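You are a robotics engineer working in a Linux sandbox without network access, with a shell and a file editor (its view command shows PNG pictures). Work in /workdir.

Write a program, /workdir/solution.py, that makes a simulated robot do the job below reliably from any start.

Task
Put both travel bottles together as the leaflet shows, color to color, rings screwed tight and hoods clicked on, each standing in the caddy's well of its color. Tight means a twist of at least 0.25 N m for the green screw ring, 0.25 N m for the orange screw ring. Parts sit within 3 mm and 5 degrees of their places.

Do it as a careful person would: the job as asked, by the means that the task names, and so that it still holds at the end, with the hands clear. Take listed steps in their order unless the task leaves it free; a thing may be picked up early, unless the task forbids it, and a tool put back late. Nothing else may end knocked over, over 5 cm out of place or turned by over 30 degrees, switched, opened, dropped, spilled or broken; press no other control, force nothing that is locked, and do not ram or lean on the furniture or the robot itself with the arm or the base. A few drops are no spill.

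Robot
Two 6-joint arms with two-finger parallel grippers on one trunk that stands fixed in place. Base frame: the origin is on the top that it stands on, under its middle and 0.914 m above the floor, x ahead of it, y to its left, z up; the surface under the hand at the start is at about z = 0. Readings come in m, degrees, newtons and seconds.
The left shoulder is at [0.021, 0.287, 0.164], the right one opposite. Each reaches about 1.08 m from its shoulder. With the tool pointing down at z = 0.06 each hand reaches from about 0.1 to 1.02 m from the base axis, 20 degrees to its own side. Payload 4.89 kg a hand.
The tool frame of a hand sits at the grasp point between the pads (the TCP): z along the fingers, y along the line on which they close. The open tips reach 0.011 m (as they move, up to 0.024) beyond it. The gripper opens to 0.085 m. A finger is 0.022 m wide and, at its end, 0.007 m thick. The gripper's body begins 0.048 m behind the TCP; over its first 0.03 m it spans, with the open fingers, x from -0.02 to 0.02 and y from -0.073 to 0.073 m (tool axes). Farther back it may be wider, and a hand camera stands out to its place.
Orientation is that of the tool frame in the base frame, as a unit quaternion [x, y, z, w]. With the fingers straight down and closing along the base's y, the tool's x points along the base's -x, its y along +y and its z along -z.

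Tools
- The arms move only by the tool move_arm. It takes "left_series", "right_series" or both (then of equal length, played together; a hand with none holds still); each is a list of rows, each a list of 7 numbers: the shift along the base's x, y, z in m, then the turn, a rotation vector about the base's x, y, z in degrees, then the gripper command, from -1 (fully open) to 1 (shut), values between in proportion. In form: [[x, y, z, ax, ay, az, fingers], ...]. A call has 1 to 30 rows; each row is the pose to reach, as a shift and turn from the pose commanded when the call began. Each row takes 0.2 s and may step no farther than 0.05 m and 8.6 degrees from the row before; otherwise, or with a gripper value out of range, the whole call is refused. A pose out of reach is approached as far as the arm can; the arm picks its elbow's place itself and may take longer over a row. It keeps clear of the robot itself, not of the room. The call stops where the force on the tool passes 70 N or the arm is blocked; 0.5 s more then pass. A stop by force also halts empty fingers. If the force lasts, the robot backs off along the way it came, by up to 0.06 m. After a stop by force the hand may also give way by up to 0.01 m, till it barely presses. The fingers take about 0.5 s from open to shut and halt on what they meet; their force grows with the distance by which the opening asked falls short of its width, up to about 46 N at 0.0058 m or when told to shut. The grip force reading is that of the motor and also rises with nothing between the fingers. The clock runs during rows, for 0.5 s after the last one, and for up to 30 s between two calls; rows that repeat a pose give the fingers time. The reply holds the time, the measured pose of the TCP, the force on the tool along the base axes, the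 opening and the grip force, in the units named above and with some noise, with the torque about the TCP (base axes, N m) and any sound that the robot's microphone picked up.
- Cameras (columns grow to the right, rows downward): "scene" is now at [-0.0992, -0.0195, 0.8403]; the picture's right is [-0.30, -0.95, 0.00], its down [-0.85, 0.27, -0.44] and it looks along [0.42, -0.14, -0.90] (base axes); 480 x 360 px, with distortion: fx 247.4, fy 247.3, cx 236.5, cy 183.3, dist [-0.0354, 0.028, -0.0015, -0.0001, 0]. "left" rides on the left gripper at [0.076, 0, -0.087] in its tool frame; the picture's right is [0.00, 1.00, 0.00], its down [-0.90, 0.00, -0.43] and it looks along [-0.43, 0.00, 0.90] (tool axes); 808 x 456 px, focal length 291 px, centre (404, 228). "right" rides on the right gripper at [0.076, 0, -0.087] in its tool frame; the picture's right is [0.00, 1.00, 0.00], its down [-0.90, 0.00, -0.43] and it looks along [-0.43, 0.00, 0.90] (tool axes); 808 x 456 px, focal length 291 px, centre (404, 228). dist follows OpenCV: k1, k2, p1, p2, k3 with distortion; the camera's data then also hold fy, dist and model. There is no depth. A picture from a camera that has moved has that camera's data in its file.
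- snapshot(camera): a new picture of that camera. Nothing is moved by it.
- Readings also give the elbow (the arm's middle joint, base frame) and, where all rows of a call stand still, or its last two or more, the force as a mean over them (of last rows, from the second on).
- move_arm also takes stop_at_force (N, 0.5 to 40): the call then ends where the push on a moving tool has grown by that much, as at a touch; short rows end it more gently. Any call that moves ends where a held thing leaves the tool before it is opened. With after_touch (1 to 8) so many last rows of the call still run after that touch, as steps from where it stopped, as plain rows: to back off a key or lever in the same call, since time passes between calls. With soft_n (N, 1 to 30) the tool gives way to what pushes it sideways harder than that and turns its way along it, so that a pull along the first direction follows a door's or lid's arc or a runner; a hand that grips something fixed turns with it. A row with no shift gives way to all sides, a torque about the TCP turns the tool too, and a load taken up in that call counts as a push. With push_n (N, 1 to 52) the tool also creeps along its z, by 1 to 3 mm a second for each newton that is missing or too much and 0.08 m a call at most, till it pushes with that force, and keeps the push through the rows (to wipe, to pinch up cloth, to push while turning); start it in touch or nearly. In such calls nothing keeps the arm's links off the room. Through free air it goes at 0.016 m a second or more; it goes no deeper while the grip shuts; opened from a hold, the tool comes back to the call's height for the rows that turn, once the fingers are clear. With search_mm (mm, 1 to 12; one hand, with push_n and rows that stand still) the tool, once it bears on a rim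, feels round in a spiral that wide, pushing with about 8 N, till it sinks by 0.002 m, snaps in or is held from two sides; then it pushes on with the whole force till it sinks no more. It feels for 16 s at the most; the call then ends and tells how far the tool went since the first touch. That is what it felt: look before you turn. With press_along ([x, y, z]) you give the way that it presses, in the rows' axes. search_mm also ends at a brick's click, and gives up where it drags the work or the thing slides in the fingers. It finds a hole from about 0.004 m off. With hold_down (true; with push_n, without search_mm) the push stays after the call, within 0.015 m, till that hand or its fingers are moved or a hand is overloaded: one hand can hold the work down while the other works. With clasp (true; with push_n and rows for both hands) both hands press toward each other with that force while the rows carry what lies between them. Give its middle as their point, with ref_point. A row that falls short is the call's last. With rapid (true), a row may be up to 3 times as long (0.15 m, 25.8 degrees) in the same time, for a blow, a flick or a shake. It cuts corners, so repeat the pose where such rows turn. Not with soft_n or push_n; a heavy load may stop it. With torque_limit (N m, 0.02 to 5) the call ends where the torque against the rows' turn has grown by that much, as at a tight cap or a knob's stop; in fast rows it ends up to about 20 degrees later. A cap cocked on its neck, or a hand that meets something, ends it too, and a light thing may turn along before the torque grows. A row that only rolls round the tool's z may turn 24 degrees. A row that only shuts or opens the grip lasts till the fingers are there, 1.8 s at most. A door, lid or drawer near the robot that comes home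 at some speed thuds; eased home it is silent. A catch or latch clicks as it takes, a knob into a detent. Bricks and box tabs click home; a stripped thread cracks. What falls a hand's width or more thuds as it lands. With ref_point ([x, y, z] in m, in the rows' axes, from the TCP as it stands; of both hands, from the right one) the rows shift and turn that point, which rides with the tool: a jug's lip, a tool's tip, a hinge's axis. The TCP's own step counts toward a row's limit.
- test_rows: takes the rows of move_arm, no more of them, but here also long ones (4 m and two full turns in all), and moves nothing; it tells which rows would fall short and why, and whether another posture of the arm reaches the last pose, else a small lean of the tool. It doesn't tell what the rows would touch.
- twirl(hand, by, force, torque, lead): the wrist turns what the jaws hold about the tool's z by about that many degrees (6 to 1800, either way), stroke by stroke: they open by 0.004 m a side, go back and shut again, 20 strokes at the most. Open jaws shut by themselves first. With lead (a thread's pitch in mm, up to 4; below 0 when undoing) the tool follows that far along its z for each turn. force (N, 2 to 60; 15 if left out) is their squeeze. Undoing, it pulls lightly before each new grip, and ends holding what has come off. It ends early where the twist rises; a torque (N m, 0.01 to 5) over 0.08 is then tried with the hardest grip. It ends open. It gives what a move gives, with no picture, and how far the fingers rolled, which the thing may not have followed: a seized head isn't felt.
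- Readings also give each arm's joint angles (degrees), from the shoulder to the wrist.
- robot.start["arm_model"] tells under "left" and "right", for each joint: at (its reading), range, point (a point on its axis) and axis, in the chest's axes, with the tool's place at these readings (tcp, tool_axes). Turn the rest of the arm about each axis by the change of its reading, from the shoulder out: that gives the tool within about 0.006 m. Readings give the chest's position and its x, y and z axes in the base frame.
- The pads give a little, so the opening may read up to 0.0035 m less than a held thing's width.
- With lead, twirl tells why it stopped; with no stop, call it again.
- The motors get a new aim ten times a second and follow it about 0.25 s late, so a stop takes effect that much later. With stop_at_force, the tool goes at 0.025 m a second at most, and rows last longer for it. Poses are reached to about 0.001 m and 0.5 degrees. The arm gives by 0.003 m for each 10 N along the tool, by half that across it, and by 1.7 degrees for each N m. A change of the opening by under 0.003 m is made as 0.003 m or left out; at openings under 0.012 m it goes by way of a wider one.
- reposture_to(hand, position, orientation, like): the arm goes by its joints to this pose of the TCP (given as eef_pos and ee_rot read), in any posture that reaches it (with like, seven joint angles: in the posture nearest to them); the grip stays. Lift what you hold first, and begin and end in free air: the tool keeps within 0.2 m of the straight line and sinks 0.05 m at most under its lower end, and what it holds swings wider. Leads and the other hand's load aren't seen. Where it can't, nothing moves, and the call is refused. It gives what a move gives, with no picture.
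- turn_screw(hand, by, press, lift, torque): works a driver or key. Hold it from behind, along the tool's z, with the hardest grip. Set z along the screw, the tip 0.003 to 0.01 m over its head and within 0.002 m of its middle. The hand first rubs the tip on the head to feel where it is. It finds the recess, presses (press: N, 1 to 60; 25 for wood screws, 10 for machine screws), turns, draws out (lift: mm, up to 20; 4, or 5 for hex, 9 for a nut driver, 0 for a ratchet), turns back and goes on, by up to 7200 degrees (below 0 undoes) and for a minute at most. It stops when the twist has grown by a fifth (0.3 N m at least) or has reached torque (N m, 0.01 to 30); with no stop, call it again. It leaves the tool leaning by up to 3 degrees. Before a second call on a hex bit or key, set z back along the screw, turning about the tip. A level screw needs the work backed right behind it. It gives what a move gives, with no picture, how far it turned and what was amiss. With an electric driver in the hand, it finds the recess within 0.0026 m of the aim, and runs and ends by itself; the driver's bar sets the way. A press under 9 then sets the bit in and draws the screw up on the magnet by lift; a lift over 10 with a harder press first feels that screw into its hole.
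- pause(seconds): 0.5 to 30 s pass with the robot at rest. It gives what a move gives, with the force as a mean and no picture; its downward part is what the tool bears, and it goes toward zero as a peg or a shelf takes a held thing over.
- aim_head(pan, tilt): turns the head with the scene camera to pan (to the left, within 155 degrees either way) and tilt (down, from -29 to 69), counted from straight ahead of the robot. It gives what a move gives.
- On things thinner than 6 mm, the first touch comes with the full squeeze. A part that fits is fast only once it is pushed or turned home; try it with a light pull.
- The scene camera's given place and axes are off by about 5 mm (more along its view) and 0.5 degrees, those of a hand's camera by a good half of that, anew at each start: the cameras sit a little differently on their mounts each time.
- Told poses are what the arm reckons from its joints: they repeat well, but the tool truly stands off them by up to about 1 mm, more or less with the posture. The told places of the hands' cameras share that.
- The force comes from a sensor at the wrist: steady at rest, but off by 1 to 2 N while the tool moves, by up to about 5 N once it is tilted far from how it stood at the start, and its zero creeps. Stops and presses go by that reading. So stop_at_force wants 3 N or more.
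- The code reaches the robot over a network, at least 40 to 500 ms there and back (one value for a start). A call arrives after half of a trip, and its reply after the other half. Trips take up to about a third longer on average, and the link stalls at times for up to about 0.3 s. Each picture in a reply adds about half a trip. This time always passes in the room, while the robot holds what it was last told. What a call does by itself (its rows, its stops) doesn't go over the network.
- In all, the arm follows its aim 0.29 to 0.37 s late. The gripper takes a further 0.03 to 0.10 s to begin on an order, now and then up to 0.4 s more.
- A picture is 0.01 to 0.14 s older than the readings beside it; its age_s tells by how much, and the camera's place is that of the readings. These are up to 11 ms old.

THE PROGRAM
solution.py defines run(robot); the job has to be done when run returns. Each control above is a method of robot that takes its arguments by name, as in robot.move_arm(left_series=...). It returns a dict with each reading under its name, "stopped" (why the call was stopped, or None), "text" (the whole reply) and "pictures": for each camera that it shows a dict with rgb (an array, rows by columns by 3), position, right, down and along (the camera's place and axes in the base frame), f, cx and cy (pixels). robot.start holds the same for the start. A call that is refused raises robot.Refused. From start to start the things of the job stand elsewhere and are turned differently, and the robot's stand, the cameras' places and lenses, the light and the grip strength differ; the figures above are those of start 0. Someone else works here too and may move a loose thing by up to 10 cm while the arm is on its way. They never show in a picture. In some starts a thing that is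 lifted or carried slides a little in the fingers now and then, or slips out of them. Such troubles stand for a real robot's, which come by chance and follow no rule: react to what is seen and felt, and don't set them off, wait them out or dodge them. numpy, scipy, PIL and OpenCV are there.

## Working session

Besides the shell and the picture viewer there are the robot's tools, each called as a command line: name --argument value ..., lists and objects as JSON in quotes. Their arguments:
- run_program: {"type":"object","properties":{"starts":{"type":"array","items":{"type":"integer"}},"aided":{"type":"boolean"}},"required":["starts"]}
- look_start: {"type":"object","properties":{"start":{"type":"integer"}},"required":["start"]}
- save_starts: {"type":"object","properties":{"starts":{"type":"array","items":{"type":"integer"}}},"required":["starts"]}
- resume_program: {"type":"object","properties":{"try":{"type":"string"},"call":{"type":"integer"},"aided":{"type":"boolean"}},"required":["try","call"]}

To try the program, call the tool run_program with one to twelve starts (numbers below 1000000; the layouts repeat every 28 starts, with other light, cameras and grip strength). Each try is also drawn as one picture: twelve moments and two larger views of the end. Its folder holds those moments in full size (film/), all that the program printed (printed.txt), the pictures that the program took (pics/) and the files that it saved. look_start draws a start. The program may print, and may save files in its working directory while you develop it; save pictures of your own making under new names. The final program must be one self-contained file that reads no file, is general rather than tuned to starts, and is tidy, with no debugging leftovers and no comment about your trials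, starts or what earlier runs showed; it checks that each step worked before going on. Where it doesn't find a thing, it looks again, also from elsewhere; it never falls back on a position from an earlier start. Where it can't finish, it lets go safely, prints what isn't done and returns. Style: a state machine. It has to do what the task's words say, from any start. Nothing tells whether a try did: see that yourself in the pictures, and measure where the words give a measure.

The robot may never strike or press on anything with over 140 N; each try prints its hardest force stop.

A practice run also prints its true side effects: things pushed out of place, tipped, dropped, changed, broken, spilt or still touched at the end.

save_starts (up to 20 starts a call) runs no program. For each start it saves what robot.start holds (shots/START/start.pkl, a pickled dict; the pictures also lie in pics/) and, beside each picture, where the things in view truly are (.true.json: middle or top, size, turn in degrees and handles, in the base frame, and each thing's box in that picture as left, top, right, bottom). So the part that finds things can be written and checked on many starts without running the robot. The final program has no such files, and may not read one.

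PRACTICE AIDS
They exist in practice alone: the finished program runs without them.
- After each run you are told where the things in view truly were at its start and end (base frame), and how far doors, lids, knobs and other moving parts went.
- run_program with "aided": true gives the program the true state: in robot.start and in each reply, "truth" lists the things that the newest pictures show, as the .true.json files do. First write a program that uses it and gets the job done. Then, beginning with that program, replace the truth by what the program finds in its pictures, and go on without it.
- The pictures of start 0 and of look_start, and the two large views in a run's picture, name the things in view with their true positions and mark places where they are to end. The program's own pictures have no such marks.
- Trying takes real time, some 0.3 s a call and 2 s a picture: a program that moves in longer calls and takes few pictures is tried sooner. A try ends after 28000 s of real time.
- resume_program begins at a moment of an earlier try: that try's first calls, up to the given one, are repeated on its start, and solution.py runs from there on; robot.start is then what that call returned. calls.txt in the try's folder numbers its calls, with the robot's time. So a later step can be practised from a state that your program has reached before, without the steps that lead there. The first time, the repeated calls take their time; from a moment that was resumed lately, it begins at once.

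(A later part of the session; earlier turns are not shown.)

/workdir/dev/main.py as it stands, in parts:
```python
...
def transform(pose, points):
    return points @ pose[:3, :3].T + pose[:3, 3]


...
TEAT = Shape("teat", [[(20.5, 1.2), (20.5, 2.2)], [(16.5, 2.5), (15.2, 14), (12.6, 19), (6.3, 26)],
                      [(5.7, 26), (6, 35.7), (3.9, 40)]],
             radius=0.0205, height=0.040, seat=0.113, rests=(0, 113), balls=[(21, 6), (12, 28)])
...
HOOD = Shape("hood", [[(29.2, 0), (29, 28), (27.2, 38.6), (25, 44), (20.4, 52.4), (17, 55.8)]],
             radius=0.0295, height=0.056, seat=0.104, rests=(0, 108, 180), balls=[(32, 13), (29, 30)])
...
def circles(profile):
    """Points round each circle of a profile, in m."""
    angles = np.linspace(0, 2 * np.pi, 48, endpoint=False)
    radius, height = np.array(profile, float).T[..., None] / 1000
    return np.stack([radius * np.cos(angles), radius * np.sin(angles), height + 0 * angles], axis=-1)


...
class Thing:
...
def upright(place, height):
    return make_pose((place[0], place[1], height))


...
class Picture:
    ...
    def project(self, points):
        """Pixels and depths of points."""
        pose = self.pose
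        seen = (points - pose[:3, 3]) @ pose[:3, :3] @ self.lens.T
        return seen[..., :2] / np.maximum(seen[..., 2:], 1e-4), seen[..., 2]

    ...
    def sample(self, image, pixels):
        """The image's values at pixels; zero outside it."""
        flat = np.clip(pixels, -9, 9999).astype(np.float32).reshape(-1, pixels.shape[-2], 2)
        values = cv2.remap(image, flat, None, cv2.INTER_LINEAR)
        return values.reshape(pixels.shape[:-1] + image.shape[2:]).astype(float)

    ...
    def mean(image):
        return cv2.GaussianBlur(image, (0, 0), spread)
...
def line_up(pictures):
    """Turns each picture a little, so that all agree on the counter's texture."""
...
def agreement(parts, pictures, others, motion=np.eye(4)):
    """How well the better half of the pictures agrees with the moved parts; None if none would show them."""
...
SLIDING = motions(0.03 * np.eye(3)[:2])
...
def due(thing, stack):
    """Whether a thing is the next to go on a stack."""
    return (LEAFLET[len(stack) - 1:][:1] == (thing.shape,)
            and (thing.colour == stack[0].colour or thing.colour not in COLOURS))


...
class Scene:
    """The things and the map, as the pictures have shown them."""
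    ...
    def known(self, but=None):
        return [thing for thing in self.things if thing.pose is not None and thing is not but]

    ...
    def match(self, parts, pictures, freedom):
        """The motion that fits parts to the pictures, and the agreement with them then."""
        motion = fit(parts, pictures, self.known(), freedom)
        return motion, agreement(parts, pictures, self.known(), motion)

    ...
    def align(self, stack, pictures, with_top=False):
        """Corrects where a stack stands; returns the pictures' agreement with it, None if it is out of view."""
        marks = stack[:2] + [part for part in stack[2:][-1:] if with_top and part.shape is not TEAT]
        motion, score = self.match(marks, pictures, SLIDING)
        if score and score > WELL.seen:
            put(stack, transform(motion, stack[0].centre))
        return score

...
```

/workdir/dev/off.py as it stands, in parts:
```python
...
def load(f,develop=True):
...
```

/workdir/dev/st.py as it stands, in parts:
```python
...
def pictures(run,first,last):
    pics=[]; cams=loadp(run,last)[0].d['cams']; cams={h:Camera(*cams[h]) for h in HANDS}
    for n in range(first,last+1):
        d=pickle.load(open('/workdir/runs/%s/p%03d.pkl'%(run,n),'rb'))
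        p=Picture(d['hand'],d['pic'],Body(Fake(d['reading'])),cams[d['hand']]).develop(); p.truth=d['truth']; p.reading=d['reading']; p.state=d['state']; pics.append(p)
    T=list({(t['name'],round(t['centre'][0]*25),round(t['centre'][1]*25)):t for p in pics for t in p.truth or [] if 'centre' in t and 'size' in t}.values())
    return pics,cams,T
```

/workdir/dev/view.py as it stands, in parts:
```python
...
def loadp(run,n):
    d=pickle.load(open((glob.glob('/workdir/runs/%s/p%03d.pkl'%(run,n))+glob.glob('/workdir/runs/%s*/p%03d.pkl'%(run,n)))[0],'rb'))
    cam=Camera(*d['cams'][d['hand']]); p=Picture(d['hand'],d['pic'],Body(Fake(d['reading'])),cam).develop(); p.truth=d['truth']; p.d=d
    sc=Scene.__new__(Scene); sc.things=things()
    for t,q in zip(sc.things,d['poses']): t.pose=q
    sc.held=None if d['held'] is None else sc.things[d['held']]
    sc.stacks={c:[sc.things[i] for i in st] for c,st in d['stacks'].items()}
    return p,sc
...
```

```bash
cd /workdir && cat dev/src/50_job.py
```

```text
# ---------------------------------------------------------------- the job

# Survey views of the right hand: the camera's place, its heading and how far it looks ahead.
NEAR_VIEWS = (((0.46, -0.46, 0.50), 0, -15), ((0.60, -0.15, 0.48), 0, -5), ((0.29, 0.02, 0.47), 20, -10),
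              ((0.33, -0.22, 0.45), 90, 0), ((0.18, -0.15, 0.45), 0, 30), ((0.36, -0.30, 0.45), -70, 5))
FAR_VIEWS = (((0.48, -0.66, 0.49), 0, -15), ((0.30, -0.64, 0.46), 70, 20),
             ((0.74, -0.36, 0.46), 145, 25), ((0.75, -0.07, 0.46), 175, 15))
TOUCH = 6.0             # N
TIGHT = 0.40            # N m, well over the 0.25 that is asked for
THREAD = 540            # degrees by which a ring turns until it is tight
SCREWED_DOWN = 0.098    # height of a tight ring's foot
PATIENCE = 10           # setbacks in a row
MOST_STATES = 400


def view_posture(hand, place, heading, ahead):
    pose = tool_pose((0, 0, 0), heading * MIRROR[hand][1], ahead + np.degrees(np.arcsin(CAMERA_MOUNT[0, 2])))
    return inverse(hand, shifted(pose, place * MIRROR[hand] - (pose @ CAMERA_MOUNT)[:3, 3]))[0]


class Job:
    """The state machine. Each state is a method that returns the next state."""

    def __init__(self, robot):
        self.body = Body(robot)
        self.scene = Scene(self.body)
        self.planner = GraspPlanner(self.body, self.scene)
        self.surveyed = False
        self.inspected = False
        self.fastened = set()
        self.turned = Counter()     # degrees by which each ring has been screwed on
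        self.stack = None           # the stack that is being worked on
        self.transfer = None        # the part that is being moved, and how
        self.hand = HANDS[0]        # the working hand,
        self.dock = None            # where it is headed,
        self.way_back = None        # and where it is in free air again
        self.setbacks = 0           # since the last step that worked

    def run(self, state):
        try:
            for _ in range(MOST_STATES):
                try:
                    state = state()
                except Trouble as trouble:
                    print(f"Setback: {trouble}.")
                    self.setbacks += 1
                    state = self.recover
                if state is None or self.setbacks > PATIENCE:
                    break
        finally:
            self.finish()

    def progress(self):
        self.setbacks, self.dock = 0, None
        self.planner.start_afresh()
        return self.choose

    # ------------------------------------------------------------ small moves

    def go(self, hand, posture):
        if not self.planner.travel(hand, posture):
            raise Trouble(f"there is no clear way for the {hand} arm")

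    def take_turn(self, hand, park=PARK):
        """Gives a hand the room by parking the other."""
        if not self.planner.travel(OTHER[hand], park):
            self.go(hand, PARK)
            self.go(OTHER[hand], park)
        self.hand = hand

    def view(self, hand, views, pictures):
        """Adds pictures from high above; after a setback they are taken from other places."""
        self.take_turn(hand)
        if hand != self.scene.holder:
            self.body.asked[hand] = OPEN
        for place, heading, ahead in views:
            x, y, turn = min(self.setbacks, 3) * self.planner.random.uniform(-1, 1, 3) * [0.02, 0.02, 10]
            if self.planner.travel(hand, view_posture(hand, np.add(place, (x, y, 0)), heading + turn, ahead)):
                pictures.append(self.scene.picture(hand))
        if not pictures:
            raise Trouble(f"the {hand} hand cannot get a view of the counter")

    def creep(self, goal, step=0.005):
        """Moves the working hand slowly; tells whether it met nothing."""
        return self.body.slide(self.hand, goal, step=step, stop_at_force=TOUCH)

    def back_out(self):
        if self.way_back is not None and not self.body.slide(self.hand, self.way_back, step=0.015):
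            raise Trouble(f"the {self.hand} hand was stopped on its way out: {self.body.reading['stopped']}")
        self.way_back = None

    def let_go(self):
        grip = self.transfer.grip
        self.scene.release()
        self.body.grip(self.hand, min(grip.width + 0.016, grip.wide))
        self.back_out()

    def check_place(self, thing):
        """Looks where a loose thing lies; tells how far that is from where it was thought to be."""
        before = thing.centre
        if not self.scene.refit(thing, [self.scene.picture(self.hand)], thing.shape.seen):
            thing.pose = None
            raise Trouble(f"the {thing} is not where it was")
        return np.linalg.norm(thing.centre - before)

    def check_hold(self, picture):
        """Makes sure that the part is still between the fingers, and measures whether it has slid."""
        if not self.body.gripping(self.hand):
            raise Trouble(f"the {self.scene.held} has slipped out")
        self.scene.refit_held(picture)

    def check_stack(self, picture):
        """Measures where the stack's axis is; a hand that leans far has to go by the last look at it."""
        score = self.scene.align(self.stack, [picture], with_top=True)
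        if score is not None and score <= WELL.seen and self.setbacks < 3:
            self.stack[0].pose = None
            raise Trouble(f"the {self.stack[0]} is not where it was")
        return self.stack[0].centre

    # ------------------------------------------------------------ states: looking

    def survey(self):
        """Calibrates the cameras, finds the things and maps the counter."""
        body, scene = self.body, self.scene
        pictures = [scene.picture(hand) for hand in HANDS]
        for hand in HANDS:
            body.slide(hand, shifted(body.pose(hand), UP * (0.38 - body.pose(hand)[2, 3])))
        for hand in HANDS:
            if self.planner.travel(hand, parked(body.joints(hand)[0])):
                pictures.append(scene.picture(hand))
        for hand in sorted(HANDS, key=lambda hand: -body.joints(hand)[0]):
            self.go(hand, PARK)
        for hand in HANDS:
            self.view(hand, NEAR_VIEWS, pictures)
        scene.calibrate(pictures)
        # The far views swing the shoulders round, so what stands beside them has to be known first.
        scene.locate(pictures, thorough=True)
        for hand in reversed(HANDS):
            self.view(hand, FAR_VIEWS, pictures)
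        scene.locate(pictures, thorough=True)
        scene.chart(pictures)
        self.surveyed = True
        return self.progress()

    def search(self):
        """Looks over the counter again, from more and more places while doubts are left."""
        scene, stuck = self.scene, self.setbacks > 1 and not self.scene.held
        first, pictures = OTHER.get(scene.holder, self.hand), []
        rounds = zip((first, OTHER[first], OTHER[first], first), 2 * [NEAR_VIEWS] + 2 * [FAR_VIEWS])
        for count, (hand, views) in enumerate(rounds):
            self.view(hand, views, pictures)
            scene.locate(pictures, thorough=count > 0)
            if not scene.missing() and not stuck:
                return self.choose
        if scene.missing():
            raise Trouble("I cannot find the " + " or the ".join(map(str, scene.missing())))
        scene.chart(pictures)
        return self.choose

    def choose(self):
        """Settles the leaflet's next step."""
        scene, planner = self.scene, self.planner
        if scene.missing():
            return self.search
        if scene.held:
            return self.carry
        for self.stack in scene.stacks.values():
            top = self.stack[-1]
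            if top.shape in (RING, HOOD) and top not in self.fastened:
                return self.screw if top.shape is RING else self.press
        done = min(len(stack) for stack in scene.stacks.values()) - 1
        if done == len(LEAFLET):
            return self.inspect
        shape, awkward = LEAFLET[done], []
        for self.stack in scene.stacks.values():
            parts = [part for part in scene.loose() if part.shape is shape and due(part, self.stack)]
            target = upright(self.stack[0].centre, shape.seat)
            self.transfer = planner.best_transfer(parts, GRIPS[shape], target, self.stack)
            if self.transfer:
                return self.approach
            awkward += [part for part in parts if planner.reachable(part, target, self.stack)]
        neighbours = [other for part in awkward for other in scene.loose()
                      if other is not part and part.distance(other.centre) < 0.07]
        for part in awkward + neighbours:
            self.transfer = planner.best_detour(part)
            if self.transfer:
                return self.approach
        raise planner.dead_end(f"I find no clear grasp for a {shape.name}")

    # ------------------------------------------------------------ states: moving a part

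    def approach(self):
        """Brings the open hand over the part, and looks whether that is still there."""
        transfer, thing = self.transfer, self.transfer.thing
        self.take_turn(transfer.hand, transfer.park)
        self.body.asked[self.hand], self.dock = transfer.grip.wide, transfer.pick
        self.go(self.hand, self.dock.hover)
        relative = np.linalg.inv(thing.pose) @ self.dock.pose
        if self.check_place(thing) > 0.005:
            return self.choose
        self.dock.pose = thing.pose @ relative
        return self.grasp

    def grasp(self):
        """Goes down round the part, centres on it, grips it and lifts it."""
        body, scene, hand, dock = self.body, self.scene, self.hand, self.dock
        thing, grip = self.transfer.thing, self.transfer.grip
        self.way_back = shifted(dock.pose, dock.way_out)
        body.slide(hand, self.way_back)
        if not self.creep(dock.pose):
            raise Trouble(f"the hand met something on its way to the {thing}")
        relative = np.linalg.inv(thing.pose) @ dock.pose
        self.check_place(thing)
        self.creep(thing.pose @ relative)
        width = body.grip(hand, grip.squeeze)
        if abs(width - grip.width) > 0.004 or not body.gripping(hand):
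            raise Trouble(f"the fingers did not get a good grip on the {thing}")
        scene.take(thing, hand)
        self.dock, body.clicks = None, 0
        self.back_out()
        self.check_hold(scene.picture(hand))
        return self.carry

    def carry(self):
        """Takes the part over its stack or, failing that, over a free spot of the counter."""
        body, scene, planner, transfer = self.body, self.scene, self.planner, self.transfer
        hand, thing = scene.holder, scene.held
        self.take_turn(hand, transfer.park)
        options = [(self.set_down, target, ()) for target in planner.free_places(thing)]
        if transfer.tries and due(thing, self.stack):
            options.insert(0, (self.seat, upright(self.stack[0].centre, thing.shape.seat), self.stack))
        for state, target, stack in options:
            docks = planner.put_docks(hand, thing, transfer.grip, scene.in_hand, target, body.balls(OTHER[hand]), stack)
            docks.sort(key=lambda dock: dock.cost + np.abs(dock.hover - body.joints(hand)).sum() / 300)
            for dock in docks[:4]:
                if planner.travel(hand, dock.hover):
                    self.dock = dock
                    return state
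        raise planner.dead_end(f"there is no clear way to carry the {thing}")

    def seat(self):
        """Lines the part up over the stack, lowers it into its place and lets go."""
        body, scene, hand, thing = self.body, self.scene, self.hand, self.scene.held
        picture = scene.picture(hand)
        self.check_hold(picture)
        target = upright(self.check_stack(picture), thing.shape.seat)
        target[:3, :3] = Rotation.align_vectors([UP], [thing.pose[:3, 2]])[0].as_matrix() @ thing.pose[:3, :3]
        goal = target @ np.linalg.inv(scene.in_hand)
        self.way_back = shifted(goal, HOVER * UP)
        body.slide(hand, self.way_back)
        if self.creep(shifted(goal, 0.006 * UP)):
            self.creep(goal, step=0.002)
        short = body.pose(hand)[2, 3] - goal[2, 3]
        if short > 0.0035:
            self.transfer.tries -= 1
            raise Trouble(f"the {thing} stopped {1000 * short:.0f} mm short of its place")
        self.let_go()
        return self.verify

    def verify(self):
        """Looks whether the part sits in its place."""
        thing, picture = self.transfer.thing, self.scene.picture(self.hand)
        thing.pose = upright(self.stack[0].centre, thing.shape.seat)
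        self.scene.align(self.stack, [picture], with_top=True)
        if not self.scene.sits(thing, self.stack[-1], [picture]):
            thing.pose = None
            raise Trouble(f"the {thing} does not sit in its place")
        self.stack.append(thing)
        return self.progress()

    def set_down(self):
        """Lowers the part until it touches, and lets go."""
        body, scene, hand = self.body, self.scene, self.hand
        outline = transform(body.pose(hand) @ scene.in_hand, circles(sum(scene.held.shape.body, [])))
        self.way_back = body.aim[hand]
        self.creep(shifted(self.way_back, -outline[..., 2].min() * UP), step=0.003)
        self.let_go()
        self.dock = None
        self.setbacks += 1
        return self.search

    # ------------------------------------------------------------ states: fastening

    def screw(self):
        """Turns the ring down stroke by stroke until it is tight."""
        body, scene, ring = self.body, self.scene, self.stack[-1]
        hand, park, self.dock, sweep = self.planner.best_strokes(ring, self.stack)
        self.take_turn(hand, park)
        body.asked[hand] = LOOSE_ON_RING
        self.go(hand, self.dock.hover)
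        grasp = self.dock.pose.copy()
        grasp[:2, 3] = self.check_stack(scene.picture(hand))[:2]
        self.way_back = shifted(grasp, HOVER * UP)
        body.slide(hand, self.way_back)
        for _ in range(int(2 * THREAD / sweep) + 1):
            start = shifted(grasp, -0.005 * np.clip(self.turned[ring] / THREAD, 0, 1) * UP)
            if not self.creep(start):
                raise Trouble(f"the hand met something on its way to the {ring}")
            if abs(body.grip(hand, 0.04) - GRIPS[RING].width) > 0.005:
                raise Trouble(f"the fingers did not get a good grip on the {ring}")
            angle, tight = self.stroke(ring, sweep)
            if tight and self.turned[ring] < 0.7 * THREAD and self.setbacks < 3:
                self.stroke(ring, -angle)
                raise Trouble(f"the {ring} jammed before it was down")
            body.grip(hand, LOOSE_ON_RING)
            if tight:
                break
            level = shifted(start, UP * (body.aim[hand][2, 3] - start[2, 3]))
            body.follow(hand, [level @ spun(part) for part in np.linspace(angle, 0, 40)])
        else:
            raise Trouble(f"the {ring} does not tighten")
        self.back_out()
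        ring.pose = upright(ring.centre, SCREWED_DOWN)
        self.check_stack(scene.picture(hand))
        self.fastened.add(ring)
        return self.progress()

    def stroke(self, ring, sweep):
        """One clockwise turn of the wrist: how far it went, and whether the twist stopped it.

        The hand presses down meanwhile, so that the bottle does not turn along.
        """
        body, hand = self.body, self.hand
        first = body.joints(hand)[5]
        rows = [(0, 0, 0, 0, 0, -angle) for angle in np.r_[0, 0, np.linspace(0, sweep, int(abs(sweep) / 6.7) + 2)]]
        push = 32 if self.turned[ring] < 1.3 * THREAD else 50
        body.send(hand, rows, push_n=push, torque_limit=TIGHT if sweep > 0 else 2 * TIGHT)
        angle, reason = np.sign(sweep) * abs(body.joints(hand)[5] - first), body.reading["stopped"]
        self.turned[ring] += angle
        self.way_back = shifted(body.pose(hand), HOVER * UP)
        self.ease()
        if reason and "torque" not in reason:
            raise Trouble(f"the turn was stopped: {reason}")
        return angle, bool(reason)

    def ease(self):
        """Takes the push off the working hand."""
        for _ in range(3):
            push = self.body.force(self.hand)[2]
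            if push < 4:
                break
            self.body.send(self.hand, [(0, 0, 0.00042 * push, 0, 0, 0)] * 2)

    def press(self):
        """Presses the hood home with the shut fingers, harder and harder until it clicks."""
        body, scene, hood = self.body, self.scene, self.stack[-1]
        hand, park, self.dock = self.planner.best_press(hood, self.stack)
        self.take_turn(hand, park)
        self.go(hand, self.dock.hover)
        goal = self.dock.pose.copy()
        goal[:2, 3] = self.check_stack(scene.picture(hand))[:2]
        body.grip(hand, 0.0)
        self.way_back = shifted(goal, self.dock.way_out)
        body.slide(hand, shifted(goal, 0.02 * UP))
        touched = not self.creep(shifted(goal, -0.005 * UP), step=0.003)
        for force in (15, 28, 40, 52):
            if touched and not body.clicks:
                body.send(hand, np.zeros((10, 6)), push_n=force)
                self.ease()
        self.back_out()
        body.grip(hand, OPEN)
        if not body.clicks:
            if self.setbacks or not touched:
                self.stack.pop()
            raise Trouble(f"the {hood} does not click")
        self.check_stack(scene.picture(hand))
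        self.fastened.add(hood)
        return self.progress()

    # ------------------------------------------------------------ states: endings

    def recover(self):
        """Gets the working hand clear, and looks round again unless it still holds its part."""
        body, scene, hand = self.body, self.scene, self.hand
        if self.dock:
            self.planner.shunned.append((hand, self.dock.hover))
        if scene.held and not body.gripping(scene.holder):
            scene.release().pose = None
        with suppress(Trouble):
            if hand != scene.holder and body.gripping(hand):
                body.grip(hand, min(body.width(hand) + 0.016, OPEN))
            self.back_out()
        self.dock = self.way_back = None
        if not self.surveyed:
            return self.survey
        return self.choose if scene.held else self.search

    def inspect(self):
        """Takes a last look at both bottles."""
        pictures = []
        self.view(self.hand, NEAR_VIEWS, pictures)
        for colour, stack in self.scene.stacks.items():
            if (self.scene.align(stack, pictures, with_top=True) or 0) < FOUND:
                raise Trouble(f"I cannot see the {colour} bottle in its well")
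        self.inspected = True

    def finish(self):
        """Sets down whatever is still held, parks the hands and tells how far the job got."""
        self.recover()
        if self.scene.held:
            self.hand, self.transfer.tries = self.scene.holder, 0
            with suppress(Trouble):
                self.carry()
            with suppress(Trouble):
                self.set_down()
        for hand in (self.hand, OTHER[self.hand]):
            with suppress(Trouble):
                self.go(hand, PARK)
        if self.inspected:
            print("Both bottles are put together and stand in their wells.")
            return
        for colour, (_, *parts) in self.scene.stacks.items():
            steps = [f"fasten the {part.shape.name}" for part in parts[LEAFLET.index(RING):] if part not in self.fastened]
            steps += [f"put in the {shape.name}" for shape in LEAFLET[len(parts):]]
            print(f"Not done for the {colour} bottle: {', '.join(steps) or 'the last check'}.")


def run(robot):
    job = Job(robot)
    job.run(job.survey)
```

```bash
cd /workdir && cat dev/tail_log.py dev/tail_drop.py dev/st.py dev/brief.sh dev/build.py; ls; ls dev; ls tries 2>/dev/null | tail
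```

```text
# ================= dev logging
import pickle,time,traceback,os
_L=open('log.txt','w'); _S=dict(state='',n=0,calls=0,job=None,truth=None)
def _log(*a): print(*a,file=_L,flush=True)
_f=lambda v,k=1000,d=1: ' '.join('%.*f'%(d,k*x) for x in v)
class _Spy:
    def __init__(s,r): s.r=r; s.start=r.start; s.Refused=r.Refused
    def move_arm(s,**k):
        if time.time()-_S['t0']>7000 or _S['calls']>1500: raise RuntimeError('dev budget')
        _S['calls']+=1; R=s.r.move_arm(**k); h='left' if 'left_series' in k else 'right'; rows=k[h+'_series']
        extra=[l for l in R['text'].splitlines() if any(w in l for w in('heard','stopped','reach','slid','fell','left the'))]
        extra=[l[:170] for l in extra]
        _log('   #%d t%.0f %s n%d [%s] %s -> %s F %s Tz %.2f w %.1f g %.0f q6 %.0f'%(_S['calls'],R['clock'],h[0],len(rows),_f(rows[-1][:3]),{a:b for a,b in k.items() if 'series' not in a} or '',_f(R[h+'_eef_pos']),_f(R[h+'_ft_force'],1),R[h+'_ft_torque'][2],1000*R[h+'_grip_width'],R[h+'_gripper_force'],R[h+'_joint angles'][-1]),*extra)
        return R
    def snapshot(s,**k):
        if time.time()-_S['t0']>7000 or _S['calls']>1500: raise RuntimeError('dev budget')
        _S['calls']+=1; R=s.r.snapshot(**k); _S['truth']=R.get('truth'); return R
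_picture=Scene.picture
def _spicture(self,hand):
    p=_picture(self,hand); _S['n']+=1
    pickle.dump(dict(hand=hand,state=_S['state'],pic=dict(rgb=p.rgb,f=p.lens[0,0],cx=p.lens[0,2]+.5,cy=p.lens[1,2]+.5,position=p.told[:3,3],right=p.told[:3,0],down=p.told[:3,1],along=p.told[:3,2]),truth=_S['truth'],
        reading={k:v for k,v in self.body.reading.items() if k not in('pictures','truth','arm_model')},cams={h:(c.mount,c.gain) for h,c in self.cameras.items()},
        poses=[t.pose for t in self.things],held=self.things.index(self.held) if self.held else None,stacks={c:[self.things.index(t) for t in st] for c,st in self.stacks.items()}),open('p%03d.pkl'%_S['n'],'wb'))
    if _S['state'] not in('survey','search'): _log('   pic',_S['n'],'#%d'%_S['calls'])
    return p
Scene.picture=_spicture
def _true(th):
    key={'well':'caddy','bottle':th.colour+' travel','ring':th.colour+' screw','hood':th.colour+' bottle hood','vent':'vent','teat':'teat'}[th.shape.name]
    c=[t for t in _S['truth'] or [] if key in t['name'] and 'centre' in t]
    if not c or th.pose is None: return ''
    t=min(c,key=lambda t:np.linalg.norm(t['centre']-th.centre)); x=np.array(t['centre'])
    if th.shape is WELL: a=np.radians(t['yaw']); x=x+(0.05 if th.colour=='orange' else -0.05)*np.array([np.cos(a),np.sin(a),0])
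    return 'ERR %s tilt %s yaw %s'%(_f(th.centre-x),t.get('tilt'),t.get('yaw'))
_match=Scene.match
def _smatch(self,parts,pictures,freedom,**o):
    m,sc=_match(self,parts,pictures,freedom,**o)
    if len(pictures)<2:
        th=parts[-1]; new=Thing(th.shape,th.colour,m@th.pose)
        _log('   fit','+'.join(p.shape.name for p in parts[:-1]),th,'dof',len(freedom),'score %.2f'%(-1 if sc is None else sc),'moved',_f(new.centre-th.centre),'foot',_f((new.pose-th.pose)[:3,3]),'tilt %.1f'%new.tilt,_true(new))
    return m,sc
Scene.match=_smatch
_sits=Scene.sits
def _ssits(self,thing,base,pictures):
    r=_sits(self,thing,base,pictures); x=''
    if thing.shape is TEAT:
        disc=transform(base.pose,circles([(17,59.7)])); x='blue %.2f score %.2f '%(max(np.mean(p.sample(p.tones['blue'],p.project(disc)[0])>50) for p in pictures),agreement([thing],pictures,self.known()) or 0)+_true(thing)
    _log('   sits',thing,r,x); return r
Scene.sits=_ssits
_search=search
def search(thing,pictures,others,hunches=None):
    r=_search(thing,pictures,others,hunches)
    if _S['state']!='survey' or r[0]<0.8: _log('   search',thing,'H' if hunches is not None else '','%.2f'%r[0],'' if r[1] is None else _f(Thing(thing.shape,'',r[1]).centre)+' tilt %.0f'%Thing(thing.shape,'',r[1]).tilt)
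    return r
def _wrap(name):
    f=getattr(Job,name)
    def g(self):
        _S['state']=name; _log(name.upper(),'#%d'%_S['calls'],'real %.0f'%(time.time()-_S['t0']))
        if name=='choose':
            sc=self.scene; ix=sc.things.index
            pickle.dump(dict(cams={h:(c.mount,c.gain) for h,c in sc.cameras.items()},poses=[t.pose for t in sc.things],stacks={c:[ix(t) for t in st] for c,st in sc.stacks.items()},fastened=[ix(t) for t in self.fastened],held=sc.held and ix(sc.held),hand=self.hand,asked=self.body.asked,
                distance=sc.distance.astype(np.float16),reading={k:v for k,v in self.body.reading.items() if k not in('pictures','truth','arm_model')}),open('s%03d.pkl'%_S['calls'],'wb'))
        if name=='approach':
            t=self.transfer; _log('  ',t.thing,_f(t.thing.centre),'tilt %.0f'%t.thing.tilt,t.hand,'lean %.0f'%degrees_between(-t.pick.pose[:3,2],t.thing.pose[:3,2]),'tries',t.tries,'flipped'*t.grip.flipped,'park',t.park[0],'cost %.1f'%t.cost)
        try: return f(self)
        except Trouble as e: _log('TROUBLE',e); raise
    setattr(Job,name,g)
for _n in 'survey search choose approach grasp carry seat verify screw press recover finish set_down inspect'.split():
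    if hasattr(Job,_n): _wrap(_n)
def run(robot):
    _S['t0']=time.time(); job=Job(_Spy(robot)); state=job.survey
    if robot.start['clock']>1:
        d=pickle.load(open(open('/workdir/tmp/resume.txt').read().strip(),'rb')); sc=job.scene
        for h,(m,g) in d['cams'].items(): sc.cameras[h].mount,sc.cameras[h].gain=m,g
        for t,p in zip(sc.things,d['poses']): t.pose=p
        sc.stacks={c:[sc.things[i] for i in st] for c,st in d['stacks'].items()}; job.fastened={sc.things[i] for i in d['fastened']}
        sc.distance=d['distance'].astype(np.float32); job.hand=d['hand']; job.surveyed=True; job.body.asked=d['asked']; state=job.choose
        if 'left_eef_pos' not in robot.start: job.body.reading=d['reading']
    try: job.run(state)
    except Exception: traceback.print_exc(); traceback.print_exc(file=_L)


# ================= dev: drops on purpose
_D=dict(rng=None,plan={},done=set(),job=None)
_init=Job.__init__
def _dinit(self,robot):
    _init(self,robot); _D['job']=self; _D['rng']=np.random.default_rng(int(1e7*abs(robot.start['left_eef_pos'][0]*robot.start['right_eef_pos'][1]))+int(np.sum(robot.start['pictures']['left']['rgb'][::7,::7])))
Job.__init__=_dinit
_send=Body.send
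def _dsend(self,hand,rows,**o):
    sc=_D['job'].scene; th=sc.held; rng=_D['rng']
    if th is not None and sc.holder==hand and id(th) not in _D['done'] and len(rows)>=3 and not o:
        if id(th) not in _D['plan']: _D['plan'][id(th)]=rng.choice(['no','grasp','carry'],p=[0.6,0.1,0.3])
        if _D['plan'][id(th)]==_S['state']:
            _D['done'].add(id(th)); k=len(rows) if _S['state']=='grasp' else int(rng.integers(2,len(rows)+1)); asked=self.asked[hand]
            f=lambda w:float(np.clip(1-2*w/OPEN,-1,1)); wide=min(OPEN,self.width(hand)+0.012+0.02*(th.shape is VENT))
            self.reading=self.robot.move_arm(**{hand+'_series':[[*map(float,r),f(wide if i>=k-2 else asked)] for i,r in enumerate(rows[:k])]})
            self.aim[hand]=self.pose(hand); _send(self,hand,np.zeros((2,6))); _log('DROP',th,_f(self.pose(hand)[:3,3]))
            self.reading['stopped']='dev drop'; return False
    return _send(self,hand,rows,**o)
Body.send=_dsend
"""A saved state as a Job."""
from surv import *
def state(f):
    d=pickle.load(open(f,'rb')); r=dict(d['reading']); job=Job(Fake(r)); sc=job.scene
    for h,(m,g) in d['cams'].items(): sc.cameras[h].mount,sc.cameras[h].gain=m,g
    for t,p in zip(sc.things,d['poses']): t.pose=p
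    sc.stacks={c:[sc.things[i] for i in st] for c,st in d['stacks'].items()}; job.fastened={sc.things[i] for i in d['fastened']}
    sc.distance=d['distance'].astype(np.float32); job.hand=d['hand']; job.surveyed=True; job.body.asked=d['asked']
    return job
def pictures(run,first,last):
    pics=[]; cams=loadp(run,last)[0].d['cams']; cams={h:Camera(*cams[h]) for h in HANDS}
    for n in range(first,last+1):
        d=pickle.load(open('/workdir/runs/%s/p%03d.pkl'%(run,n),'rb'))
        p=Picture(d['hand'],d['pic'],Body(Fake(d['reading'])),cams[d['hand']]).develop(); p.truth=d['truth']; p.reading=d['reading']; p.state=d['state']; pics.append(p)
    T=list({(t['name'],round(t['centre'][0]*25),round(t['centre'][1]*25)):t for p in pics for t in p.truth or [] if 'centre' in t and 'size' in t}.values())
    return pics,cams,T
#!/bin/bash
# brief.sh RUN FROM TO : log without moves, between call numbers
awk -v a=$2 -v b=$3 '{ if (match($0,/#[0-9]+/)) n=substr($0,RSTART+1,RLENGTH-1)+0; if (n>=a && n<=b) print }' /workdir/runs/$1/log.txt | if [ -z "$4" ]; then grep -v '^   #' | grep -v '^   pic' | grep -v '^CHOOSE\|^CARRY\|^RECOVER'; else cat; fi | sed 's/ real [0-9]*//; s/ foot [-0-9. ]*tilt/ tilt/; s/ yaw .*//' | cut -c1-${5:-160}
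import glob,sys
src=''.join(open(f).read() for f in sorted(glob.glob('/workdir/dev/src/[0-9]*.py')))
open('/workdir/dev/main.py','w').write(src)
tail=''.join(open(f).read() for f in sys.argv[1:])
open('/workdir/solution.py','w').write(src+tail)
dev
pics
runs
shots
solution.py
start0
tmp
__pycache__
brief.sh
build.py
crop.py
drops.py
ed.py
kin.py
lib.py
main.py
mont.py
moves.py
off.py
ov.py
rect.py
smont.py
src
src_old
st.py
surv.py
tail_drop.py
tail_guard.py
tail_log.py
tail_survey.py
tail_truth.py
view.py
```

```bash
cd /workdir && cat dev/surv.py dev/view.py | head -60; ls runs | tail -30; ls runs/027* | head; cat tmp/t66.py
```

```text
"""All surveys in one form."""
from view import *
RUNS=[f for f in SURVEYS]+sorted(glob.glob('/workdir/runs/022_*'),key=lambda f:int(f.split('start')[1]))
def rname(f): return f.split('/')[3]
class B:
    def __init__(s): pass
def survey(f):
    if f.endswith('.pkl'): pics,cams,T=load(f)
    else:
        run=rname(f); n=1; pics=[]
        last=loadp(run,19)[0].d['cams']; cams={h:Camera(*last[h]) for h in HANDS}
        while True:
            d=pickle.load(open(f+'/p%03d.pkl'%n,'rb'))
            if d['state']!='survey': break
            p=Picture(d['hand'],d['pic'],Body(Fake(d['reading'])),cams[d['hand']]).develop(); p.truth=d['truth']; p.reading=d['reading']; pics.append(p); n+=1
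        T=list({(t['name'],round(t['centre'][0]*25),round(t['centre'][1]*25)):t for p in pics for t in p.truth or [] if 'centre' in t and 'size' in t}.values())
    sc=Scene(Body(Fake(pics[-1].reading))); sc.cameras=cams
    return pics,sc,T
def located(f):
    pics,sc,T=survey(f); c='/workdir/tmp/loc_%s.pkl'%rname(f)
    if not os.path.exists(c):
        sc.locate(pics,True); pickle.dump(([t.pose for t in sc.things],np.packbits(np.array(bare_counter(pics)),axis=-1),bare_counter(pics)[0].shape,[p.told for p in pics]),open(c,'wb'))
    poses,bits,shape,told=pickle.load(open(c,'rb'))
    for p,q in zip(pics,told): p.told=q
    for t,q in zip(sc.things,poses): t.pose=q
    return pics,sc,T,list(np.unpackbits(bits,axis=-1)[...,:shape[1]])
def leaflet_points(T):
    t=[t for t in T if 'leaflet' in t['name']][0]; a=np.radians(t['yaw']); u=np.array([np.cos(a),np.sin(a),0]); v=np.cross(UP,u); v*=np.sign(v@t['centre'])
    c=np.array(t['centre'])*[1,1,0]
    return np.array([c+s*u*t['size'][0]/2+(h*0.134-0.5*t['size'][1])*v+h*UP*t['size'][2] for s in np.linspace(-1,1,21) for h in np.linspace(0,1,11)])
def heightmap(sc,k=3):
    solid=sc.distance<0; H=(solid*np.arange(solid.shape[2])).max(2)*CELL
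    im=cv2.applyColorMap((H/0.3*255).astype(np.uint8),cv2.COLORMAP_JET)[::-1,::-1,::-1].copy(); im=cv2.resize(im,None,fx=k,fy=k,interpolation=cv2.INTER_NEAREST)
    U=lambda x:(int((GRID_SIZE[1]-1-(x[1]-GRID_ORIGIN[1])/CELL)*k),int((GRID_SIZE[0]-1-(x[0]-GRID_ORIGIN[0])/CELL)*k))
    for t in sc.known(): cv2.circle(im,U(t.centre),int(t.shape.radius/CELL*k),(255,255,255),1)
    return im,U

def carve(pics,bare,things):
    c=Carving(); c.add(pics,bare,things); return c.solid(things)
import sys; sys.path.insert(0,'/workdir/dev')
from off import *
def loadp(run,n):
    d=pickle.load(open((glob.glob('/workdir/runs/%s/p%03d.pkl'%(run,n))+glob.glob('/workdir/runs/%s*/p%03d.pkl'%(run,n)))[0],'rb'))
    cam=Camera(*d['cams'][d['hand']]); p=Picture(d['hand'],d['pic'],Body(Fake(d['reading'])),cam).develop(); p.truth=d['truth']; p.d=d
    sc=Scene.__new__(Scene); sc.things=things()
    for t,q in zip(sc.things,d['poses']): t.pose=q
    sc.held=None if d['held'] is None else sc.things[d['held']]
    sc.stacks={c:[sc.things[i] for i in st] for c,st in d['stacks'].items()}
    return p,sc
def drawn(p,sc,lines=True):
    im=np.clip(p.rgb*p.camera.gain*1.15,0,255).astype(np.uint8).copy()
    for th in sc.known() if lines else []:
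        v=Silhouette(p,th,th.pose,[])
        if hasattr(v,'mask'):
            for _,px in v.solids+v.holes: cv2.polylines(im,[(px*16).astype(np.int32)],True,(255,0,255),1,cv2.LINE_AA,4)
    cv2.putText(im,p.d['state'],(40,18),0,0.6,(255,255,0),2)
    return im
if __name__=='__main__':
    ims=[]
    for a in sys.argv[2:]:
025_start19
025_start2
025_start20
025_start22
025_start23
025_start27
026_start0
026_start10
026_start11
026_start12
026_start24
026_start26
026_start3
026_start4
026_start5
026_start6
026_start7
026_start9
027_start28
027_start29
027_start30
027_start31
027_start32
027_start33
027_start34
027_start35
027_start36
027_start37
027_start38
027_start39
runs/027_start28:
calls.txt
film
film.png
log.txt
p001.pkl
p002.pkl
p003.pkl
p004.pkl
p005.pkl
import sys; sys.path.insert(0,'/workdir/dev')
from st import *
fs=sorted(glob.glob('/workdir/runs/%s/s*.pkl'%sys.argv[1]),key=lambda f:int(f.split('/s')[-1][:-4])); f=[f for f in fs if int(f.split('/s')[-1][:-4])>=int(sys.argv[2])][0]
job=state(f); sc=job.scene; pl=job.planner; LW=0.018
x=np.array(list(map(float,sys.argv[3].split(','))))
th=min([t for t in sc.loose() if t.pose is not None],key=lambda t:np.linalg.norm(t.centre[:2]-x)); print(f[-8:],th,th.centre.round(3),th.tilt.round(),th.pose[:3,2].round(2))
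out=[]
for grips in (GRIPS,FLIPPED_GRIPS):
 if th.shape in grips:
  grip=grips[th.shape]
  for hand,park,other in pl.waiting_arms([-18,-85]):
   for lean in range(-90,91,15):
    grasp=grasp_pose(th.shape,grip,lean); poses=th.pose@HEADINGS@grasp; load=load_balls(th.shape,np.linalg.inv(grasp))
    poses=poses[(np.abs(poses[:, 2, 1]) < max(0.1, 1.2 - th.tilt / 40)) & (poses[:, 2, 2] < 0)]
    if not len(poses): continue
    for wname,w in (('up',np.broadcast_to(HOVER*UP,(len(poses),3))),('back',-HOVER*poses[:,:3,2])):
        rows=[]
        for share in (0,.25,.5,.75,1):
            q=inverse(hand,shifted(poses,share*w)); ok=~np.isnan(q).any(1); q[~ok]=PARK
            s,g=pl.gaps(hand,q,(grip.wide,grip.width),other,None,[th],LW*(1-share)); s2,g2=pl.gaps(hand,q,(grip.wide,grip.width),other,load-[0,0,0,0.035*(1-share)],[th],LW*(1-share))
            rows.append(np.where(ok[:,None],np.column_stack([s,g,g2]),-1))
        rows=np.array(rows); v=np.minimum(rows[...,2].min(0)-0.003,rows[...,0].min(0)); k=v.argmax()
        out.append((v[k],'%s p%d %s lean %d %s tooltilt %.0f spare %s hand %s load %s'%(hand[0],park[0],'F'*grip.flipped,lean,wname,degrees_between(-poses[k,:3,2],UP),*((1000*rows[:,k,j]).round().astype(int) for j in range(3)))))
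for v,s in sorted(out)[::-1][:7]: print('%5.0f'%(1000*v),s)
```

```bash
cd /workdir && cat > tmp/t70.py <<'EOF'
import sys; sys.path.insert(0,'/workdir/dev')
from st import *
import re
def rating(th,pose,pics,others):
    a=agreement([Thing(th.shape,th.colour,pose)],pics,others) or 0
    g=(agreement([Thing(th.shape.glass,'grey',pose)],pics,others) or 0) if th.shape.glass else 0
    return a,g
def tip(th,place,pics):
    pts=transform(upright(place,TEAT.seat),circles([(4,38),(9,22)]))
    return np.sort([np.mean(p.sample(p.tones[th.colour],p.project(pts)[0])>50) for p in pics])[::-1]
for run in sys.argv[1:]:
    fs=sorted(glob.glob('/workdir/runs/%s/p*.pkl'%run)); st=[pickle.load(open(f,'rb'))['state'] for f in fs]
    i=0
    while i<len(st):
        j=i
        while j<len(st) and st[j]==st[i]: j+=1
        if st[i] in('search','inspect') and j-i>=6:
            n=min(j-i,12)
            pics,cams,T=pictures(run,i+1,i+n); sc=loadp(run,i+1)[1]; sc.held=None
            try: line_up(pics)
            except Trouble: pass
            out=[]
            for c,stack in sc.stacks.items():
                if stack[0].pose is None: continue
                Scene.align(sc,stack,pics); place=stack[0].centre
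                top=stack[-1]
                def truly(th):
                    key={'bottle':c+' travel','ring':c+' screw','hood':c+' bottle hood','vent':'vent','teat':'teat'}[th.shape.name]
                    return any(key in t['name'] and np.linalg.norm(np.array(t['centre'])-th.centre)<0.01 for t in T)
                c2=[top] if len(stack)>1 else []
                c2+=[t for t in sc.things if t not in sum(sc.stacks.values(),[]) and due(t,stack)][:1]
                for th in c2:
                    old=th.pose
                    if th is not top: th.pose=upright(place,th.shape.seat)
                    if th.shape is not TEAT:
                        m,s=sc.match([th],pics,SLIDING); a,g=rating(th,th.pose,pics,sc.known(but=th))
                        out.append('%s %s %s fit %.2f d %.0f a %.2f'%(th.shape.name,truly(th),'top' if th is top else 'next',s or 0,1000*np.linalg.norm(m[:3,3]),a)+(' g %.2f'%g if g else '')+(' tip %s'%tip(th,place,pics)[[0,len(pics)//2]].round(2) if th.shape is HOOD else ''))
                    th.pose=old
            for o in out: print(o,run[-2:],i+1,n,flush=True)
        i=j
EOF
export OMP_NUM_THREADS=1; (python3 tmp/t70.py 027_start{28,29,30,31,32,33} > tmp/o1.txt 2>&1 & python3 tmp/t70.py 027_start{34,35,36,37,38,39} 026_start{3,5,6} > tmp/o2.txt 2>&1; wait); cat tmp/o1.txt tmp/o2.txt | grep -v '^ ' | awk '{k=$1" "$2; n[k]++; a[k]=a[k]" "$5"/"$7; if($1=="bottle") a[k]=a[k]"/g"$11; if($1=="hood") a[k]=a[k]"/"$11$12} END{for(k in a) print k,n[k],substr(a[k],1,900)}' | sort
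```

```text
bottle False 26  0.76/5/g0.38 0.57/4/g0.38 0.74/7/g0.38 0.65/7/g0.37 0.78/7/g0.39 0.75/5/g0.39 0.69/11/g0.31 0.73/11/g0.23 0.24/5/g0.29 0.77/11/g0.32 0.56/13/g0.31 0.72/10/g0.38 0.54/11/g0.43 0.72/8/g0.33 0.62/8/g0.35 0.59/8/g0.34 0.68/6/g0.29 0.57/13/g0.42 0.88/7/g0.37 0.76/8/g0.33 0.60/5/g0.38 0.53/6/g0.20 0.55/5/g0.22 0.63/7/g0.21 0.45/4/g0.37 0.72/6/g0.39
bottle True 41  0.96/1/g0.51 0.95/1/g0.54 1.00/0/g0.58 0.91/1/g0.45 0.97/1/g0.55 0.95/1/g0.58 0.97/1/g0.27 1.00/0/g0.51 0.99/0/g0.36 0.89/0/g0.43 0.90/0/g0.36 0.99/0/g0.35 0.97/0/g0.32 0.96/0/g0.37 1.00/0/g0.63 0.98/1/g0.33 1.00/1/g0.63 0.98/1/g0.41 0.96/1/g0.38 0.97/1/g0.37 0.97/1/g0.40 0.97/1/g0.42 0.95/1/g0.41 1.00/0/g0.54 1.00/0/g0.56 0.98/1/g0.54 0.98/1/g0.48 0.96/1/g0.28 0.97/0/g0.50 0.98/0/g0.56 0.98/0/g0.52 0.97/0/g0.56 1.00/0/g0.60 0.99/1/g0.57 0.99/0/g0.57 1.00/0/g0.58 0.98/0/g0.44 0.96/0/g0.46 0.96/0/g0.44 0.97/0/g0.43 0.97/0/g0.40
hood False 48  0.56/1/[0.0.] 0.53/2/[0.0.] 0.52/1/[0.0.] 0.55/1/[0.040. 0.59/1/[0.0.] 0.53/1/[0.0.] 0.67/1/[0.0.] 0.68/1/[0.010. 0.60/1/[0.0.] 0.73/1/[0.0.] 0.57/1/[0.0.] 0.65/2/[0.0.] 0.57/2/[0.0.] 0.61/3/[0.0.] 0.59/1/[0.0.] 0.57/1/[0.0.] 0.53/1/[0.0.] 0.42/1/[0.0.] 0.61/2/[0.0.] 0.47/1/[0.0.] 0.64/1/[0.0.] 0.53/2/[0.0.] 0.56/1/[0.0.] 0.55/1/[0.0.] 0.53/1/[0.0.] 0.52/1/[0.0.] 0.58/1/[0.0.] 0.54/1/[0.0.] 0.66/1/[0.0.] 0.49/1/[0.0.] 0.52/1/[0.0.] 0.86/7/[0.0.] 0.58/3/[0.0.] 0.66/1/[0.0.] 0.64/2/[0.0.] 0.87/0/[0.0.] 0.69/1/[0.0.] 0.65/2/[0.0.] 0.62/1/[0.0.] 0.50/0/[0.0.] 0.56/1/[0.0.] 0.57/1/[0.0.] 0.51/1/[0.0.] 0.59/1/[0.0.] 0.55/0/[0.0.] 0.49/1/[0.0.] 0.54/1/[0.0.] 0.62/1/[0.0.]
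hood True 37  0.99/1/[1.1.] 0.99/1/[1.1.] 0.99/1/[1.0.] 0.96/1/[1.0.17] 1.00/0/[1.1.] 0.97/1/[1.1.] 0.98/1/[1.1.] 0.98/1/[1.0.18] 0.98/1/[1.1.] 0.99/1/[1.1.] 0.98/1/[1.1.] 0.98/1/[1.1.] 0.98/1/[1.1.] 0.98/1/[1.1.] 0.98/1/[1.1.] 0.99/1/[1.1.] 0.98/1/[1.1.] 1.00/1/[1.1.] 1.00/1/[1.0.88] 0.98/1/[1.0.41] 0.99/1/[1.1.] 1.00/1/[1.1.] 1.00/1/[1.1.] 1.00/1/[1.0.5] 0.99/1/[1.0.74] 0.99/1/[1.0.5] 1.00/1/[1.0.19] 0.95/1/[1.1.] 0.99/2/[1.0.] 0.99/1/[1.0.89] 0.99/1/[1.1.] 0.98/0/[1.0.53] 0.99/0/[1.0.99] 0.98/1/[1.1.] 0.99/1/[1.1.] 0.99/1/[1.0.] 0.99/1/[1.1.]
ring False 21  0.11/2 0.12/12 0.15/15 0.14/16 0.22/16 0.09/3 0.23/5 0.16/13 0.09/2 0.14/9 0.08/3 0.08/3 0.20/16 0.23/5 0.14/3 0.10/0 0.12/2 0.16/2 0.14/6 0.07/4 0.19/9
ring True 47  0.99/1 0.99/1 0.99/1 0.99/1 0.97/1 0.99/1 0.00/0 0.99/1 0.97/1 0.98/1 0.97/0 0.99/1 0.99/1 0.96/1 0.99/0 0.98/1 0.98/0 0.98/1 0.99/1 0.97/1 0.97/1 0.96/1 0.96/1 0.98/1 0.97/1 0.98/1 0.96/1 0.97/1 0.98/1 0.97/1 0.99/1 0.98/0 0.98/1 0.99/0 0.99/1 0.99/0 0.99/0 0.98/0 0.98/0 0.98/0 0.99/0 0.99/0 0.98/0 0.99/1 0.98/0 0.98/1 0.98/1
vent False 42  0.00/0 0.00/0 0.00/0 0.00/0 0.00/0 0.00/0 0.00/0 0.00/0 0.00/0 0.00/0 0.00/0 0.00/0 0.00/0 0.00/0 0.00/0 0.00/0 0.00/0 0.00/0 0.00/0 0.00/0 0.00/0 0.00/0 0.00/0 0.00/0 0.00/0 0.00/0 0.00/0 0.53/3 0.00/0 0.46/6 0.00/0 0.53/11 0.00/0 0.00/0 0.00/0 0.00/0 0.00/0 0.00/0 0.00/0 0.00/0 0.00/0 0.00/0
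vent True 59  0.96/0 0.99/0 0.98/0 0.91/1 0.86/0 0.99/0 0.98/1 0.98/0 0.97/1 0.96/1 0.98/1 0.97/0 0.98/1 0.98/0 0.98/1 0.99/0 0.99/1 0.98/0 0.97/1 0.95/0 0.98/1 1.00/0 0.98/1 0.98/0 0.97/1 0.95/1 0.94/1 0.93/1 0.94/0 0.99/0 0.98/0 0.98/0 1.00/0 0.98/1 0.97/1 0.98/1 1.00/0 0.93/0 0.95/1 0.99/0 0.90/1 0.98/1 0.97/0 0.98/0 0.99/1 0.98/0 0.98/0 0.98/0 0.97/0 0.98/0 0.98/0 1.00/0 0.98/0 0.99/0 0.96/0 0.97/0 0.96/0 0.98/0 0.96/0
```

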